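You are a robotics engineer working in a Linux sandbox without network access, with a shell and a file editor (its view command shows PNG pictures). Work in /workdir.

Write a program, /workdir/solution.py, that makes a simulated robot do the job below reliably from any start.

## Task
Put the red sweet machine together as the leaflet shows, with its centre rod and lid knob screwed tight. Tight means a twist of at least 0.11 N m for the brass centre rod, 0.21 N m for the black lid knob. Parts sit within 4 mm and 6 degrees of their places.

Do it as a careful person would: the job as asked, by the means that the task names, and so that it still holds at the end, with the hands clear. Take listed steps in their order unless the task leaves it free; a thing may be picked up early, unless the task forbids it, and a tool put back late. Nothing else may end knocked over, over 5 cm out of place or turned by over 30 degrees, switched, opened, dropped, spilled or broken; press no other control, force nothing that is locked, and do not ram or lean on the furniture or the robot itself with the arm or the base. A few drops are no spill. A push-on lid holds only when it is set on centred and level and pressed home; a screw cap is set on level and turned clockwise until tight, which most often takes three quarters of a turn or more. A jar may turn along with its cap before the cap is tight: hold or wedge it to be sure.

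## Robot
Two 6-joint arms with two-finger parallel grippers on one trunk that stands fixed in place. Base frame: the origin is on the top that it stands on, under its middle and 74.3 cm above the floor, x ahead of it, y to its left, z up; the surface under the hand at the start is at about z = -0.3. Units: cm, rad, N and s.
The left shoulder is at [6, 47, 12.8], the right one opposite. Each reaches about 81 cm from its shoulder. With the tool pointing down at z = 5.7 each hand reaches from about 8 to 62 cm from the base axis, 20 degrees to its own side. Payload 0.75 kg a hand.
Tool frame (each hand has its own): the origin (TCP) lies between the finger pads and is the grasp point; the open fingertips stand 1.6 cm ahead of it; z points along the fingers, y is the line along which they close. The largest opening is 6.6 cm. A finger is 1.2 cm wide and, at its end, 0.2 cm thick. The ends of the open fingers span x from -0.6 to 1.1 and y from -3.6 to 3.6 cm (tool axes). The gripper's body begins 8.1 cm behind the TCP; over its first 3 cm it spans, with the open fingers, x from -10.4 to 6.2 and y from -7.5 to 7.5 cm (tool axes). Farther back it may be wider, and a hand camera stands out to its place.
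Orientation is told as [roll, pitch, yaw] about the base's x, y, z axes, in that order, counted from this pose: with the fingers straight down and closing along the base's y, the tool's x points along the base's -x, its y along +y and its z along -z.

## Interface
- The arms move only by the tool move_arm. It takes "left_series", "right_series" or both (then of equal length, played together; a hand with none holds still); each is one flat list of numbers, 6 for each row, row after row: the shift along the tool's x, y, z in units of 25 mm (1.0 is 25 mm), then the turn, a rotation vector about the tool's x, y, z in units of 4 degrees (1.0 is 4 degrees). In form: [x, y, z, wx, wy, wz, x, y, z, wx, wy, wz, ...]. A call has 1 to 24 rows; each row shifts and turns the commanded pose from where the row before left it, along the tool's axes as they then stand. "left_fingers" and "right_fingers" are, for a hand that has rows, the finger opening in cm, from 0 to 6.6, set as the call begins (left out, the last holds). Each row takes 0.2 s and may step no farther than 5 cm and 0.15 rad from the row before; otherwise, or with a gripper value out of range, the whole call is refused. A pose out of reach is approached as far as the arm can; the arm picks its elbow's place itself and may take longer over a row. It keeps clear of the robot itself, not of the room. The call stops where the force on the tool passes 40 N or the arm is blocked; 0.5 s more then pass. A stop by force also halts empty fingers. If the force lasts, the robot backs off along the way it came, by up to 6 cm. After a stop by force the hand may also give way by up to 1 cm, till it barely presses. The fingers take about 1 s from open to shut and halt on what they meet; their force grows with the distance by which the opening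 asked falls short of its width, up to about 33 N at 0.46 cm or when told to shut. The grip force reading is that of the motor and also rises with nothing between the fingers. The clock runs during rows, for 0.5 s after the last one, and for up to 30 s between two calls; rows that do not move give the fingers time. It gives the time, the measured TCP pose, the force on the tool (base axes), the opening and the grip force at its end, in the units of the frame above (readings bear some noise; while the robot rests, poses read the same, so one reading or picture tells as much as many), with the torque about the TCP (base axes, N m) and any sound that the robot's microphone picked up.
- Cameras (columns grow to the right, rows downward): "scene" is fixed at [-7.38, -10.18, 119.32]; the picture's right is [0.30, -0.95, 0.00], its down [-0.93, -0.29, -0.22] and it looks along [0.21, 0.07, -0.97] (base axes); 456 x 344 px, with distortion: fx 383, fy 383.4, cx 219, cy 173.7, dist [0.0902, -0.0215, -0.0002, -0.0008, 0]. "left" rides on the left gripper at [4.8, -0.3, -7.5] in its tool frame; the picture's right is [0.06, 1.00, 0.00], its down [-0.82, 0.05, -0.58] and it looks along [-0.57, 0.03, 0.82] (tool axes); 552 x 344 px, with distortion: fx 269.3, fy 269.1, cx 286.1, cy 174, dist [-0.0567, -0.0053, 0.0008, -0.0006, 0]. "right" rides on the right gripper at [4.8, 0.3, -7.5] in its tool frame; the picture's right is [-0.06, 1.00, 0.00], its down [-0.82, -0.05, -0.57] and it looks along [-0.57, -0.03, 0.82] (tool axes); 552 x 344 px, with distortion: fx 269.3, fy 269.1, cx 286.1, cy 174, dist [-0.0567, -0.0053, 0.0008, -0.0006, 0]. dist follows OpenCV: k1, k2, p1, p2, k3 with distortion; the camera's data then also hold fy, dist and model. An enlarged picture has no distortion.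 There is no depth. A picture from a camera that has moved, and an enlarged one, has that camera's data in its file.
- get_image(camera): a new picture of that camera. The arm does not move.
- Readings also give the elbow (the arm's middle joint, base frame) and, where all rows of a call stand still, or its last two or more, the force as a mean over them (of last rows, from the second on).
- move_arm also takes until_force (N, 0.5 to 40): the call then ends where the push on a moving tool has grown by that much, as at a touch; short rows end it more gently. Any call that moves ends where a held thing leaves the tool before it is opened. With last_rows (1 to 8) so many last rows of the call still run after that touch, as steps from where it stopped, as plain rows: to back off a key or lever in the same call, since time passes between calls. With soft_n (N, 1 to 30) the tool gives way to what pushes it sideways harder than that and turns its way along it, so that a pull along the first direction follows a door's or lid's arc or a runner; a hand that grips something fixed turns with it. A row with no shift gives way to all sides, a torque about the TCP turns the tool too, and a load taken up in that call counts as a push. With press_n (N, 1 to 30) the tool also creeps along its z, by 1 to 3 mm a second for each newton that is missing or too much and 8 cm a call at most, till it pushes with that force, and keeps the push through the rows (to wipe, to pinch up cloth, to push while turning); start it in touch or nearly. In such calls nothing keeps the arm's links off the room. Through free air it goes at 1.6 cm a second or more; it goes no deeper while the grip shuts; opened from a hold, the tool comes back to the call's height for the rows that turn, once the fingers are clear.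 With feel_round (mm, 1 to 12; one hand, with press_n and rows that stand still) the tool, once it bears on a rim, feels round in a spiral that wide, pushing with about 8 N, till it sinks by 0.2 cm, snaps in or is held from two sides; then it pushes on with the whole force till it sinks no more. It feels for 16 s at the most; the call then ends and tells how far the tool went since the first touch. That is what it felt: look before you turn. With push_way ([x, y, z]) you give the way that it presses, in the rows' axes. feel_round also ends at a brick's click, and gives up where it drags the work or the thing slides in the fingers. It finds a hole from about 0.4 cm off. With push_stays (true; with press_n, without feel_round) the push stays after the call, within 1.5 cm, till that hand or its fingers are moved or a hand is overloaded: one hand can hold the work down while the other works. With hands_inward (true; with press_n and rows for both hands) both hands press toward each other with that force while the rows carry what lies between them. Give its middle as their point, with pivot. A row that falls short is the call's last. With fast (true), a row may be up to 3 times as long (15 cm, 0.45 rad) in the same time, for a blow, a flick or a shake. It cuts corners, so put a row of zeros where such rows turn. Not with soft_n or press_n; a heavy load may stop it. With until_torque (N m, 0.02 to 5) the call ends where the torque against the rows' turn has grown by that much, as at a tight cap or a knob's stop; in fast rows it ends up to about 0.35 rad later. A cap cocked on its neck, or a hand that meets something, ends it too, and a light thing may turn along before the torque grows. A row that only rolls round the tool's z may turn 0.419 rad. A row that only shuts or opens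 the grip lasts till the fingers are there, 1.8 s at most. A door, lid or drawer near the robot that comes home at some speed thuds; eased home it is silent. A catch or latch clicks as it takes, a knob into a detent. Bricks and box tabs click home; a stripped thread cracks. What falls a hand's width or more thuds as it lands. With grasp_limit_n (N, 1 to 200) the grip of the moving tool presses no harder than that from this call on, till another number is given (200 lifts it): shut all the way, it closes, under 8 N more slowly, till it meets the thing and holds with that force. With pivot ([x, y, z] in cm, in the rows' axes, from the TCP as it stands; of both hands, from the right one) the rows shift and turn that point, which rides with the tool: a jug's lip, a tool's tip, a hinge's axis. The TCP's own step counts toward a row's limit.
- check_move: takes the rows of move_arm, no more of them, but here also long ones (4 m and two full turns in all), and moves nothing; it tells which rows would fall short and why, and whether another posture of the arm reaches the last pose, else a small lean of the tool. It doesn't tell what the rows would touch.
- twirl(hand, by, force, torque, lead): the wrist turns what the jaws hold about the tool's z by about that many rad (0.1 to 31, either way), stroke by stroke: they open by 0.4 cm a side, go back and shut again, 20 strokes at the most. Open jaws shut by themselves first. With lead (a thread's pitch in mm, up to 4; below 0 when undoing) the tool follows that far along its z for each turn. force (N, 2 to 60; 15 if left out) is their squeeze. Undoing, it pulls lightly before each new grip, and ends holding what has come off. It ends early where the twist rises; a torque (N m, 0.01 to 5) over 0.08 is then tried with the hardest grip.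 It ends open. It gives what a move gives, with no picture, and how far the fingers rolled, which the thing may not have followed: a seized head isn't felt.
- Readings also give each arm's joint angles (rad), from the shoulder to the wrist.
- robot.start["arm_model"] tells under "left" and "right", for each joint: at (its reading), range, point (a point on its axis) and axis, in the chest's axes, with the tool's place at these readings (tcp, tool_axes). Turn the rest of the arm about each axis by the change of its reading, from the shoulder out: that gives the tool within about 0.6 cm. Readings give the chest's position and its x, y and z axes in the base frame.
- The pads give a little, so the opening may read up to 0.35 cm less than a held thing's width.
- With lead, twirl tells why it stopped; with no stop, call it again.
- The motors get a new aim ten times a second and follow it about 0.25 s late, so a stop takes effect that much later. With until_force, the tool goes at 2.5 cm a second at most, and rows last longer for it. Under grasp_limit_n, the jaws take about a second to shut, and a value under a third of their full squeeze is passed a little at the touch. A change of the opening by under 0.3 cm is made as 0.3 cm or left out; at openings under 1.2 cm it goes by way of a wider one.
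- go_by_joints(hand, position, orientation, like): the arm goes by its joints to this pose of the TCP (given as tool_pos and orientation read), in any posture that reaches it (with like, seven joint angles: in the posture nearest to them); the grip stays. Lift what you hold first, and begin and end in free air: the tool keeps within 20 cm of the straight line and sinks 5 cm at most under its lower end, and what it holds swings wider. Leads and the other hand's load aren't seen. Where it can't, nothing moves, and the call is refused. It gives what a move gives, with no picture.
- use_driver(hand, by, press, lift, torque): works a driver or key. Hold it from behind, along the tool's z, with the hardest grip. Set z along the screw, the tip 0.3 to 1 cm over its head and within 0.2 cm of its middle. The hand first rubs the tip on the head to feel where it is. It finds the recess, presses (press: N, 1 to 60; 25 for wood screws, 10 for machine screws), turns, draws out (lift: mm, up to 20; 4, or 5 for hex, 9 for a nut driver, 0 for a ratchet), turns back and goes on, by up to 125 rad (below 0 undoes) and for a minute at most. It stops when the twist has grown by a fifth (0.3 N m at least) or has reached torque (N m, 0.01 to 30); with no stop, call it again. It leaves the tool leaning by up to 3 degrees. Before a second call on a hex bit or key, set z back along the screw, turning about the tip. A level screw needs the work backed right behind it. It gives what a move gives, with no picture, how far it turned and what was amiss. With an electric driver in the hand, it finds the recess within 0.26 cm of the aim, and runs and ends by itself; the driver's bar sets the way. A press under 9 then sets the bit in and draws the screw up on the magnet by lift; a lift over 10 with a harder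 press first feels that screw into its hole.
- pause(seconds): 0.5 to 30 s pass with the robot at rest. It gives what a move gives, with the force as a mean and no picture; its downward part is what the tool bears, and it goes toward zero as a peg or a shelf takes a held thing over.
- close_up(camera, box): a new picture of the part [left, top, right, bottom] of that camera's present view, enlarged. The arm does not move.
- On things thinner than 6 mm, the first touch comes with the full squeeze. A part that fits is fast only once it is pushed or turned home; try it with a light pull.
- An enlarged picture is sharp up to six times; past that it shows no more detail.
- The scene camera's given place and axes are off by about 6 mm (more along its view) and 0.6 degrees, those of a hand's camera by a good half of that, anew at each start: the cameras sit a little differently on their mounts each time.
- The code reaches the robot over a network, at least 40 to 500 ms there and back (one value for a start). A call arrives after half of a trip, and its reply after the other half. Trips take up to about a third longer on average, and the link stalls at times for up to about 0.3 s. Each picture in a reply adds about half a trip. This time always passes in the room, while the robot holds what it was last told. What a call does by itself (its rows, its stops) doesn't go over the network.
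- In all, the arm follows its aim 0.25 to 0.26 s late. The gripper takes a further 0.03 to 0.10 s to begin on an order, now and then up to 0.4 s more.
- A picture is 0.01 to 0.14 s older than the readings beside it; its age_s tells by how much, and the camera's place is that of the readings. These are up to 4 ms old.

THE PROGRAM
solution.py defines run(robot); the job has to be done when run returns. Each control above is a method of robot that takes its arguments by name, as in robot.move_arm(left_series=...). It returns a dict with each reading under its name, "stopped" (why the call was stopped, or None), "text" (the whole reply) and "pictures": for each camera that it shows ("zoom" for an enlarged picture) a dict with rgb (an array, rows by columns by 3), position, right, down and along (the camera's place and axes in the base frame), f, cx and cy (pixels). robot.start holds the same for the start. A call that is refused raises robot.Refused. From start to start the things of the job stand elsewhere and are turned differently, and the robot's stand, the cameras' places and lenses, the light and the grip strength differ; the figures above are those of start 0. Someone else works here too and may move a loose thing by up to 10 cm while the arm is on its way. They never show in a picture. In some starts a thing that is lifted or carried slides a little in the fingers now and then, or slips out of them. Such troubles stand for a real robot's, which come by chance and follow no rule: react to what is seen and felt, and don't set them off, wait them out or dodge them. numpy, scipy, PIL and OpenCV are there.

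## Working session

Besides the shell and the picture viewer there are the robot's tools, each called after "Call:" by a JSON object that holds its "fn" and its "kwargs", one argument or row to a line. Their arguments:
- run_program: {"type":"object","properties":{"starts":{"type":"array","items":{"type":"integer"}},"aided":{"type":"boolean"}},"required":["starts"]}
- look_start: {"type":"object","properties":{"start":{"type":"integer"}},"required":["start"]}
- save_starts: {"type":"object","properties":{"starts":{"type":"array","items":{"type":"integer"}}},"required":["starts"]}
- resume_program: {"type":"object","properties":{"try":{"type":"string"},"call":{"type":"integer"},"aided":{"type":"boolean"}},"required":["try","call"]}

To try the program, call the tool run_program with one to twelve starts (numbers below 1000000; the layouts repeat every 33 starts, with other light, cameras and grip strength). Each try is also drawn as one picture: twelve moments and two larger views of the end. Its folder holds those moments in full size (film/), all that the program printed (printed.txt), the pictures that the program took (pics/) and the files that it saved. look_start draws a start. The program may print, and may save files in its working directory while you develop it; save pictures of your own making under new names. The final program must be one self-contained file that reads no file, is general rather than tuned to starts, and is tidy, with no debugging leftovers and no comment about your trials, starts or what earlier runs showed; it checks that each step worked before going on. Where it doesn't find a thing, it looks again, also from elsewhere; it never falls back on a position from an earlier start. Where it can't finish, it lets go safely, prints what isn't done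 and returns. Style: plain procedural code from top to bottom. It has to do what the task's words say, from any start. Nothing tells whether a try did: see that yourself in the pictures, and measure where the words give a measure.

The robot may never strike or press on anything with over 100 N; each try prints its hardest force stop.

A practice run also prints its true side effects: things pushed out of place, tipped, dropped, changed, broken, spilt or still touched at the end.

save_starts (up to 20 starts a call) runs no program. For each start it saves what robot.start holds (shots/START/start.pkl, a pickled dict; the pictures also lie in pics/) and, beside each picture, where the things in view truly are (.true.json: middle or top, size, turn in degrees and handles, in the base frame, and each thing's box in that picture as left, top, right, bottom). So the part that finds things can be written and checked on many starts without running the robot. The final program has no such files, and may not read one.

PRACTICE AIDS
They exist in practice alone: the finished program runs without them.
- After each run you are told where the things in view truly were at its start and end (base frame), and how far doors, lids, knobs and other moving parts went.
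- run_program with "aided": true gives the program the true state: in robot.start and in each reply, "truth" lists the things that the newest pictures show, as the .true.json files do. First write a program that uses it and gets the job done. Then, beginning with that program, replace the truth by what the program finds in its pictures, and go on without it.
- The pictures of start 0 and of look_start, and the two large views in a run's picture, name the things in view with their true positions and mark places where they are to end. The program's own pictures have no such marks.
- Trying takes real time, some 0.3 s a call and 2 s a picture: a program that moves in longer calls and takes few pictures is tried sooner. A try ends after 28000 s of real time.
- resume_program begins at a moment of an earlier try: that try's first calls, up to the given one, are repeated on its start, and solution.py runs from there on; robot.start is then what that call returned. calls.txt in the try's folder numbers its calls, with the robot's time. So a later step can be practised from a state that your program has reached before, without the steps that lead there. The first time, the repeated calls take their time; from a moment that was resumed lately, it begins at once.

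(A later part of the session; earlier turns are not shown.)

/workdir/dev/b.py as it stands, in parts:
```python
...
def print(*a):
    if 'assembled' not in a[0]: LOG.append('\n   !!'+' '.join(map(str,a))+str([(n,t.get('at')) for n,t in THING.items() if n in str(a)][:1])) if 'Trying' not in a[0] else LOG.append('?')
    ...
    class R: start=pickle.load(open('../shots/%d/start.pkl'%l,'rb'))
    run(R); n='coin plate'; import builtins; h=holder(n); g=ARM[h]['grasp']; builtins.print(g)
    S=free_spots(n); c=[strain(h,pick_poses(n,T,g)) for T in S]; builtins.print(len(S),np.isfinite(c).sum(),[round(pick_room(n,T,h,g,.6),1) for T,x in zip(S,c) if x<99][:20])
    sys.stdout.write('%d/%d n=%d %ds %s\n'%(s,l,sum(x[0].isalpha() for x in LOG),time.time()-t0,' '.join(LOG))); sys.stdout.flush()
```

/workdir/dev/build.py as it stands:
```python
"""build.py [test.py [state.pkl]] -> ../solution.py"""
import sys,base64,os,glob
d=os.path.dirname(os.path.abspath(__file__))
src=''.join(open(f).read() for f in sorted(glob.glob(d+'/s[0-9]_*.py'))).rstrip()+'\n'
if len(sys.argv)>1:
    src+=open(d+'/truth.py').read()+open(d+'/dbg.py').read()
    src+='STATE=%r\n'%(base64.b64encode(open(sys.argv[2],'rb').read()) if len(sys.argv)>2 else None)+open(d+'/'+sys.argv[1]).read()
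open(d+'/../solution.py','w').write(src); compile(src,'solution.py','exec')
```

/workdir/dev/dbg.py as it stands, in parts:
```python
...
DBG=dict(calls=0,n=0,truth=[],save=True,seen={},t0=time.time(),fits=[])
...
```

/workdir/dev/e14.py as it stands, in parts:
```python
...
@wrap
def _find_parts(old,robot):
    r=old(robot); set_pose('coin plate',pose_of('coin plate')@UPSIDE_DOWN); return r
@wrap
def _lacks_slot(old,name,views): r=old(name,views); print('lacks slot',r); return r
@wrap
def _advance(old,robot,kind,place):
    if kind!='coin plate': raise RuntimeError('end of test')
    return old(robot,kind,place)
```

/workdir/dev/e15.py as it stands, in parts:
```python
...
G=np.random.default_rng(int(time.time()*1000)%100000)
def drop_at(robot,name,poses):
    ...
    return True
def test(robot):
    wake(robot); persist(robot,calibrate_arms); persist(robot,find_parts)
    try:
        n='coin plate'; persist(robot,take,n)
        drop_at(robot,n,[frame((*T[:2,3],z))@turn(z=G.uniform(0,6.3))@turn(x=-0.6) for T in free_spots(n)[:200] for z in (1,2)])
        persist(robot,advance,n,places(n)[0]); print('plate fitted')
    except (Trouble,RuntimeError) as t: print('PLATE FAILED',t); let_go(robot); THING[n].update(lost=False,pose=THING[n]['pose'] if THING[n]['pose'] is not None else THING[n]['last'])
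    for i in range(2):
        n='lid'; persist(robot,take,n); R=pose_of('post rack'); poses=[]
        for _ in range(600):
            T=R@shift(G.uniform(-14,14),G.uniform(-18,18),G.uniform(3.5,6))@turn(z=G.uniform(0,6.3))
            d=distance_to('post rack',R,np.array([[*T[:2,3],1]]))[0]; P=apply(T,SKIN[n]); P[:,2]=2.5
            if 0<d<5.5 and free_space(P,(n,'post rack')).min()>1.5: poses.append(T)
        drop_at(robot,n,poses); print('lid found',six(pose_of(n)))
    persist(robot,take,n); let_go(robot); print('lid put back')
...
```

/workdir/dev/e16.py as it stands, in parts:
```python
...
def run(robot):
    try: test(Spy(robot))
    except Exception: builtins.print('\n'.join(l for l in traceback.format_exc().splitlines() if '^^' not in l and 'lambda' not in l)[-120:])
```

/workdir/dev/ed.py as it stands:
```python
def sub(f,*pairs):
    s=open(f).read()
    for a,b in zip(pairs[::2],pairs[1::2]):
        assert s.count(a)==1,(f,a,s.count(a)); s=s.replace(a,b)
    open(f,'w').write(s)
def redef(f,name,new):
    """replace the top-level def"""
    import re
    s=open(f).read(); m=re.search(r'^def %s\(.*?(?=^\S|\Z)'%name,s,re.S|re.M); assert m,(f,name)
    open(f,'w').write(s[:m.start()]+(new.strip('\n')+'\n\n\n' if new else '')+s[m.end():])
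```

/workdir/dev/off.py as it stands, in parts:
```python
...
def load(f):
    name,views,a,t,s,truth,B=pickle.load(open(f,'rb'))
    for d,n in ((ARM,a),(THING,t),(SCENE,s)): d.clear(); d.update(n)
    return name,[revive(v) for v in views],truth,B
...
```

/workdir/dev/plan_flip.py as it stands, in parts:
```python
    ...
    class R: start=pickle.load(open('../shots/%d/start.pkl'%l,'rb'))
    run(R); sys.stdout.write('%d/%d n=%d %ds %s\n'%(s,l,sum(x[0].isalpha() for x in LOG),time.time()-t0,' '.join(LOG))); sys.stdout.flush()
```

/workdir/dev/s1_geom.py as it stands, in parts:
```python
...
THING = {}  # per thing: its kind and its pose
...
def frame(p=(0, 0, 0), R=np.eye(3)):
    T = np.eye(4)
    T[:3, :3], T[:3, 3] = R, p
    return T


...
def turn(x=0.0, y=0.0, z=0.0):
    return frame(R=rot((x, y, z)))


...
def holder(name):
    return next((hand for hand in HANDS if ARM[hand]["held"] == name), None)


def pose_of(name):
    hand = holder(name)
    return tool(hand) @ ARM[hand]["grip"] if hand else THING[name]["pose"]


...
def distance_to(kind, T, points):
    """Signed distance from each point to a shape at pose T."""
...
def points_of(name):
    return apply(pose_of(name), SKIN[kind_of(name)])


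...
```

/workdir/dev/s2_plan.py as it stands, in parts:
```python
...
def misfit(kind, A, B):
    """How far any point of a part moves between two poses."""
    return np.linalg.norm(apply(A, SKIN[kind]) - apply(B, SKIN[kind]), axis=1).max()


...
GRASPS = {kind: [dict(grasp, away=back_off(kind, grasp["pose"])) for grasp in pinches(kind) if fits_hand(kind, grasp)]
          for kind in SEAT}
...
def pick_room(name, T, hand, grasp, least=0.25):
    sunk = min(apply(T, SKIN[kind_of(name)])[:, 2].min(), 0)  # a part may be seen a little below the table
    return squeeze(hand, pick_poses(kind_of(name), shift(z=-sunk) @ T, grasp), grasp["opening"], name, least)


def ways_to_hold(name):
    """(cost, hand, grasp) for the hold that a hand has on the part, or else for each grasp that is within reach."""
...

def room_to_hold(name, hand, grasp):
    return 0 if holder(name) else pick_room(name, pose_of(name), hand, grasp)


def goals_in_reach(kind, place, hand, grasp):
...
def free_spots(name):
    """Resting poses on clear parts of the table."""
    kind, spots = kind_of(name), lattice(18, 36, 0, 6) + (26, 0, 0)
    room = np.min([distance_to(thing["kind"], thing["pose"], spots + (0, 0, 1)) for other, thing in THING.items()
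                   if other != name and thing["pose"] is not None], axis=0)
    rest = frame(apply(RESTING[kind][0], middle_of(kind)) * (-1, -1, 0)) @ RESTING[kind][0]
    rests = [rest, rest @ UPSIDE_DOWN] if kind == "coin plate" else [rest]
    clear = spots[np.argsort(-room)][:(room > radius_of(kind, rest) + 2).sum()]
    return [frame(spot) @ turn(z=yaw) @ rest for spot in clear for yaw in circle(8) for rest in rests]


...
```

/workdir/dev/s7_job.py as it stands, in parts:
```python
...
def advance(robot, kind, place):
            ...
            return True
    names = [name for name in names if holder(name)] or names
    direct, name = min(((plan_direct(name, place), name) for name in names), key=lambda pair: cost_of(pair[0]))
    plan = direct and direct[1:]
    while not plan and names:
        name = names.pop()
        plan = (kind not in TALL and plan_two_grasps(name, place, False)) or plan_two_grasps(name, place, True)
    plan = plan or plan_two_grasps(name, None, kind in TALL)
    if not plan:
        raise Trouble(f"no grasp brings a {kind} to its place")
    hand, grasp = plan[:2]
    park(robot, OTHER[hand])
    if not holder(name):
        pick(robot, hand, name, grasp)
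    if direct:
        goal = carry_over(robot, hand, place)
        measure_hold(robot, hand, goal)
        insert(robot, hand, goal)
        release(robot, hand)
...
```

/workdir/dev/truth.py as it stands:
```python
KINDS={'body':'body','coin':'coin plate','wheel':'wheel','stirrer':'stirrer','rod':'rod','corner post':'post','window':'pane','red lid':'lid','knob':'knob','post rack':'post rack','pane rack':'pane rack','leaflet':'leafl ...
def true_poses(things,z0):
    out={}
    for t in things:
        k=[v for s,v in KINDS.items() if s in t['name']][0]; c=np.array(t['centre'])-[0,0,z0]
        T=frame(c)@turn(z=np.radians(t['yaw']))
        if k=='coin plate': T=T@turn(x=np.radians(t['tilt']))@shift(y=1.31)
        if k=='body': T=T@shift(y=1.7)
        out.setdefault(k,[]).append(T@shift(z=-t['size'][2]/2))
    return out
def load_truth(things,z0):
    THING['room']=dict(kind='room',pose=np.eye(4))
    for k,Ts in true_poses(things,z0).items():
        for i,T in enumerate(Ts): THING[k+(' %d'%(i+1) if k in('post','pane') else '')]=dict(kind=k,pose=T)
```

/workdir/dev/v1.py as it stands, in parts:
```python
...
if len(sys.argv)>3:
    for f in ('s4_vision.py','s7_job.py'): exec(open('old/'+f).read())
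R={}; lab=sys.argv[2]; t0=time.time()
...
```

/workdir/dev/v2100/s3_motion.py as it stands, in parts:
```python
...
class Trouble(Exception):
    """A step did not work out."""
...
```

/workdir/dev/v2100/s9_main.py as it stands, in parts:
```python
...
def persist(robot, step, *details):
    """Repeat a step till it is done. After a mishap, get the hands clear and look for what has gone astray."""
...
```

```bash
cd /workdir/dev; sed -i 's/lattice(18, 36, 0, 6) + (26, 0, 0)/lattice(20, 40, 0, 4) + (26, 0, 0)/' s2_plan.py; (timeout 550 python3 plan_flip.py 21 54 87 120 $(seq 33 48) > /tmp/p0.txt 2>&1 &  timeout 550 python3 plan_flip.py $(seq 49 65) > /tmp/p1.txt 2>&1; wait); cat /tmp/p0.txt /tmp/p1.txt | cut -c1-70 | paste - -
```

```text
21/21 n=3 4s coR25 ? _ coL97 _ coL8	54/21 n=3 6s coR-8 ? _ coR-83 _ coL0
87/21 n=3 5s coR-25 ? _ coR-83 _ coL0	120/21 n=3 6s coR-16 ? _ coR-83 _ coL-8
33/0 n=3 5s coR-16 ? _ coL-83 _ coL8	34/1 n=3 5s coL35 ? _ coL97 _ coL8
35/2 n=3 3s coR-16 ? _ coL97 _ coL0	36/3 n=3 4s coR0 ? _ coL-83 _ coR8
37/4 n=3 4s coL0 ? _ coL97 _ coL-8	38/5 n=3 4s coR-35 ? _ coR-83 _ coL8
39/6 n=3 10s coL45 ? _ coL97 _ coL-8	40/7 n=3 10s coR45 ? _ coR97 _ coR8
41/8 n=2 5s coR-45 ? coL16	42/9 n=3 5s coR8 ? _ coL-83 _ coR8
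43/10 n=3 2s coL8 ? _ coL-83 _ coL8	44/11 n=3 4s coR0 ? _ coL-83 _ coL0
45/12 n=3 3s coL8 ? _ coL97 _ coL8	46/13 n=2 7s coL55 ? coR16
47/14 n=4 5s coR-16 _ coL-8 ? _ coL97 _ coL-8	48/15 n=3 4s coL-35 ? _ coR-83 _ coL8
49/16 n=2 3s coR-25 ? coL16	50/17 n=4 7s coR45 _ coL0 ? _ coL97 _ coL8
51/18 n=3 7s coR0 ? _ coL-83 _ coL8	52/19 n=4 3s coR-35 _ coL0 ? _ coL-83 _ coL8
53/20 n=3 6s coR-25 ? _ coL-83 _ coR8	54/21 n=3 3s coR-8 ? _ coL97 _ coL0
55/22 n=3 4s coL0 ? _ coR-83 _ coL0	56/23 n=3 6s coR25 ? _ coL97 _ coL8
57/24 n=3 5s coR8 ? _ coR97 _ coR8	58/25 n=3 4s coR-8 ? _ coR-83 _ coR8
59/26 n=3 3s coL-16 ? _ coL97 _ coL0	60/27 n=3 4s coR-8 ? _ coL-83 _ coR8
61/28 n=3 3s coR16 ? _ coR-83 _ coR-8	62/29 n=2 4s coR-35 ? coL16
63/30 n=3 6s coR16 ? _ coR97 _ coL0	64/31 n=3 4s coR8 ? _ coR97 _ coR8
65/32 n=0 4s ? ? ? ? ? ? ? ? ? ? ? ? 	   !!Stopped because no grasp brings a coin plate to its place. Not do
```

```bash
cd /workdir/dev; sed -i 's/lattice(20, 40, 0, 4) + (26, 0, 0)/lattice(20, 36, 0, 4) + (26, 0, 0)/' s2_plan.py; python3 - <<'EOF'
s=open('plan_flip.py').read()
s=s.replace("    run(R); sys.stdout","""    run(R); n='coin plate'; import builtins
    builtins.print(pose_of(n)[:3,3].round(1),[(o,float(round(distance_to(t['kind'],t['pose'],points_of(n)).min(),1))) for o,t in THING.items() if o!=n and t['pose'] is not None and distance_to(t['kind'],t['pose'],points_of(n)).min()<9],[(h[0],g['width'],g['tilt'],float(round(c,1)),room_to_hold(n,h,g),float(round(pick_room(n,pose_of(n),h,g,-9),1))) for c,h,g in ways_to_hold(n)])
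    sys.stdout""")
open('b.py','w').write(s)
EOF
python3 b.py 65 | cut -c1-1500
```

```text
[43.1 -6.4  0.3] [('post 2', 7.5), ('rod', 0.0), ('knob', 7.5), ('post rack', 4.9)] [('r', 5.9, 0, 0.0, inf, 6.0), ('r', 5.9, 8, 0.0, inf, 8.8), ('r', 5.9, -8, 0.0, inf, 6.0), ('r', 5.9, 16, 0.2, inf, 9.7), ('r', 5.9, -16, 0.2, inf, 5.3), ('r', 5.9, 25, 0.4, inf, 8.0), ('r', 5.9, -25, 0.4, inf, 2.6), ('r', 5.9, 35, 0.8, inf, 7.3), ('r', 5.9, -35, 0.8, inf, 2.7), ('r', 5.9, 45, 1.3, inf, inf), ('r', 5.9, -45, 1.3, inf, 1.7), ('r', 5.9, 55, 1.9, inf, inf), ('r', 5.9, 0, 0.0, inf, 9.0), ('r', 5.9, 8, 0.0, inf, 6.2), ('r', 5.9, -8, 0.0, inf, 9.6), ('r', 5.9, 16, 0.2, inf, 5.2), ('r', 5.9, -16, 0.2, inf, 7.6), ('r', 5.9, 25, 0.4, inf, 4.5), ('r', 5.9, -25, 0.4, inf, inf), ('r', 5.9, 35, 0.8, inf, 3.1), ('r', 5.9, -35, 0.8, inf, inf), ('r', 5.9, 45, 1.3, inf, 1.7), ('r', 5.9, -45, 1.3, inf, inf), ('r', 5.9, 55, 1.9, inf, 1.2), ('l', 0.58, 8, 4.0, inf, 7.2), ('l', 0.58, 16, 4.2, inf, 4.5), ('l', 0.58, 25, 4.4, inf, 3.5), ('l', 0.58, 35, 5.2, inf, 3.6), ('r', 0.58, -35, 6.2, inf, 5.8), ('l', 0.58, 45, 6.5, inf, 4.2), ('r', 0.58, -45, 5.7, inf, 4.0), ('r', 0.58, 0, 4.0, inf, 7.1), ('r', 0.58, 8, 4.0, inf, 7.4), ('r', 0.58, -8, 4.0, inf, 6.3), ('r', 0.58, 16, 4.9, inf, 6.0), ('r', 0.58, -16, 4.2, inf, 6.5), ('r', 0.58, -25, 4.4, inf, 7.0), ('r', 0.58, -35, 4.8, inf, 7.5), ('l', 0.58, -45, 6.5, inf, 6.5), ('r', 4, -25, 4.4, inf, inf), ('r', 4, 25, 4.4, inf, inf)]
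65/32 n=0 4s ? ? ? ? ? ? ? ? ? ? ? ? 
   !!Stopped because no grasp brings a coin plate to its place. Not done: coin plate, wheel, stirrer, rod, post, pane, lid, knob.[('coin plate', None)]
```

```bash
cd /workdir/dev; ls ../shots/32/pics; python3 -c "
import json
for t in json.load(open('../shots/32/pics/000_scene.true.json'))['things']: print(t['name'],t['centre'],t['yaw'])"; ls -d ../runs/*_start{32,65,98,131}
```

```text
000_left.json
000_left.png
000_left.true.json
000_right.json
000_right.png
000_right.true.json
000_scene.json
000_scene.png
000_scene.true.json
red sweet machine body [23.6, 10.2, 6.4] -89.0
grooved corner post [24.0, -7.2, 6.5] -104.0
grooved corner post [30.5, -8.8, 6.5] -104.0
grooved corner post [22.3, -14.0, 6.5] -104.0
grooved corner post [28.8, -15.6, 6.5] -104.0
yellow-edged window pane [19.9, 43.5, 5.6] -103.0
yellow-edged window pane [24.7, 42.4, 5.6] -103.0
yellow-edged window pane [30.0, 41.1, 5.6] -103.0
yellow-edged window pane [34.9, 40.0, 5.6] -103.0
coin plate [40.5, -7.3, 1.0] -82.0
blue stirrer [38.2, 27.2, 0.2] 176.0
square red lid [23.8, -29.4, 0.9] -100.0
brass centre rod [37.7, -4.5, 5.5] -91.0
black lid knob [41.6, 5.1, 0.4] -112.0
slotted pane rack [27.4, 41.8, 0.8] -103.0
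holed post rack [22.7, -10.5, 0.5] -104.0
../runs/037_start32
../runs/038_start98
../runs/041_start131ls: cannot access '../runs/*_start65': No such file or directory
```

```bash
cd /workdir/dev; cat > a.py <<'EOF'
from ed import *
sub('s2_plan.py','''    return 0 if holder(name) else pick_room(name, pose_of(name), hand, grasp)
''','''    margin = max(0.25 - 0.08 * THING[name]["setbacks"], 0)  # where nothing else works, the fingers may pass closer
    return 0 if holder(name) else pick_room(name, pose_of(name), hand, grasp, margin)
''')
sub('s7_job.py','''    if not plan:
        raise Trouble(f"no grasp''','''    if not plan:
        THING[name].update(lost=not holder(name), doubts=THING[name]["doubts"] + 1)
        raise Trouble(f"no grasp''')
EOF
python3 a.py; sed -i 's/doubts/setbacks/g' s[0-9]_*.py mock.py plan_only.py plan_flip.py plan_back.py; grep -n setbacks s[0-9]_*.py | awk '{print length($0)": "$0}' | cut -c1-170
(timeout 550 python3 plan_flip.py $(seq 32 66 900) > /tmp/p0.txt 2>&1 &  timeout 550 python3 plan_flip.py $(seq 65 66 900) > /tmp/p1.txt 2>&1; wait); cat /tmp/p0.txt /tmp/p1.txt | cut -c1-60 | paste - -
```

```text
130: s2_plan.py:189:    margin = max(0.25 - 0.08 * THING[name]["setbacks"], 0)  # where nothing else works, the fingers may pass closer
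110: s6_find.py:289:            THING.setdefault(name, dict(kind=kind, pose=None, lost=True, tried=[], setbacks=0))
69: s7_job.py:115:    THING[name].update(tried=[], setbacks=0, last=None)
85: s7_job.py:203:    THING[name].update(lost=True, setbacks=THING[name]["setbacks"] + 1)
136: s7_job.py:225:        if not holder(name) and THING[name]["setbacks"] < 2 and misfit(kind, pose_of("body") @ goal, pose_of(name)) < 0.8:
101: s7_job.py:236:        THING[name].update(lost=not holder(name), setbacks=THING[name]["setbacks"] + 1)
32/32 n=4 4s coR55 _ coL8 ? _ coL-83 _ coL0	98/32 n=4 5s coR55 _ coL-8 ? _ coR-83 _ coL-8
164/32 n=4 5s coR55 _ coL8 ? _ coR-83 _ coL8	230/32 n=4 5s coR55 _ coL8 ? _ coR-83 _ coL8
296/32 n=4 4s coR55 _ coL8 ? _ coL-83 _ coL0	362/32 n=4 5s ? coR55 _ coL8 ? _ coL-83 _ coL0
428/32 n=4 4s coR55 _ coL8 ? _ coR-83 _ coL8	494/32 n=4 4s coR55 _ coL8 ? _ coL-83 _ coL8
560/32 n=4 4s coR55 _ coL8 ? _ coR-83 _ coL8	626/32 n=4 5s coR55 _ coL8 ? _ coR-83 _ coL8
692/32 n=4 5s coR-45 _ coL8 ? _ coR-83 _ coL8	758/32 n=4 4s coR55 _ coL-8 ? _ coL-83 _ coL0
824/32 n=4 4s coR55 _ coL8 ? _ coR-83 _ coL8	890/32 n=4 4s coR55 _ coL8 ? _ coR-83 _ coL8
65/32 n=4 5s ? coR55 _ coL8 ? _ coL-83 _ coL0	131/32 n=4 5s coR55 _ coL-8 ? _ coR-83 _ coL-8
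197/32 n=4 4s coR55 _ coL8 ? _ coL-83 _ coL0	263/32 n=4 5s coR55 _ coL-8 ? _ coL-83 _ coL0
329/32 n=4 4s coR55 _ coL-8 ? _ coR-83 _ coL-8	395/32 n=4 4s coR55 _ coL8 ? _ coL-83 _ coL8
461/32 n=4 5s coR55 _ coL8 ? _ coR-83 _ coL8	527/32 n=4 4s coR55 _ coL-8 ? _ coL-83 _ coL0
593/32 n=4 5s coR55 _ coL8 ? _ coR-83 _ coL8	659/32 n=4 4s coR55 _ coL-8 ? _ coR-83 _ coL-8
725/32 n=4 4s coR55 _ coL-8 ? _ coR-83 _ coL-8	791/32 n=4 4s coR55 _ coL8 ? _ coL-83 _ coL8
857/32 n=4 4s coR55 _ coL8 ? _ coR-83 _ coL8	
```

```bash
cd /workdir/dev; cat > a.py <<'EOF'
from ed import *
sub('s2_plan.py','''def room_to_hold(name, hand, grasp):
    margin = max(0.25 - 0.08 * THING[name]["setbacks"], 0)  # where nothing else works, the fingers may pass closer
''','''def room_to_hold(name, hand, grasp):
    """A cost for the lack of room to take the part. After each setback the fingers may pass a little closer."""
    margin = max(0.25 - 0.08 * THING[name]["setbacks"], 0)
''')
sub('s7_job.py','''        if not holder(name) and THING[name]["setbacks"] < 2 and misfit(kind, pose_of("body") @ goal, pose_of(name)) < 0.8:
''','''        seems_seated = not holder(name) and misfit(kind, pose_of("body") @ goal, pose_of(name)) < 0.8
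        if seems_seated and THING[name]["setbacks"] < 2:
''')
EOF
python3 a.py
export SHOVE=1; (timeout 570 python3 plan_only.py $(seq 200 232) > /tmp/p0.txt 2>&1 &  timeout 570 python3 plan_only.py $(seq 265 -1 233) > /tmp/p1.txt 2>&1; wait); cat /tmp/p0.txt /tmp/p1.txt | grep -c n=;  cat /tmp/p0.txt /tmp/p1.txt | grep "?\|!!" | cut -c1-250
```

```text
66
```

```bash
cd /workdir/dev; python3 - <<'EOF'
s=open('e15.py').read()
a=s.index('def test(')
s=s[:a]+'''@wrap
def _find_parts(old,robot):
    r=old(robot); n='coin plate'
    if 'done' in DBG: return r
    DBG['done']=1
    if int(round(robot.start['left_tool_pos'][0]*100))%2:
        print('faces')
        for g in GRASPS[n]: g['cost']-=7*(g['width']<1)
    else:
        persist(robot,take,n)
        try: drop_at(robot,n,[frame((*T[:2,3],z))@turn(z=G.uniform(0,6.3))@turn(x=-0.45) for T in free_spots(n)[:400] for z in (1,2.5)]); print('on its back')
        except RuntimeError: print('plain')
        for g in GRASPS[n]: g['cost']-=2*(g['width']==2.2)
    return r
'''
open('e17.py','w').write(s)
EOF
python3 mock.py 0 5 21 32 2>&1 | cut -c1-220; python3 build.py e17.py
```

```text
start 0
The rod held a twist of 0.25 N m.
The knob held a twist of 0.25 N m.
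The sweet machine is assembled.
   773 calls 5765 rows  coR16 whR0 stL-8 roR-8 poR16 poR0 poR0 poR0 paL-35 paL35 paL-35 paR-25 paL25 liR8 knR0 q3 2.52
start 5
The rod held a twist of 0.25 N m.
The knob held a twist of 0.25 N m.
The sweet machine is assembled.
   787 calls 5895 rows  coR-35 whR-8 stL0 roR0 poR0 poR0 poR8 poR0 paL16 paL16 paL-25 paR45 paL-25 paR45 liR8 knR0 q3 2.48
start 21
The rod held a twist of 0.25 N m.
The knob held a twist of 0.25 N m.
The sweet machine is assembled.
   751 calls 5519 rows  coR-8 whL0 stL0 roR-16 poR0 poR25 poR25 poR0 paL25 paL25 paL0 paR25 liR25 knR-25 q3 2.53
start 32
The rod held a twist of 0.25 N m.
The knob held a twist of 0.25 N m.
The sweet machine is assembled.
   770 calls 5579 rows  coR55 coL8 whR-25 stL0 roL16 poL8 poL25 poL25 poR8 paL16 paL8 paL0 paL0 liR35 knL-8 q3 2.59
```

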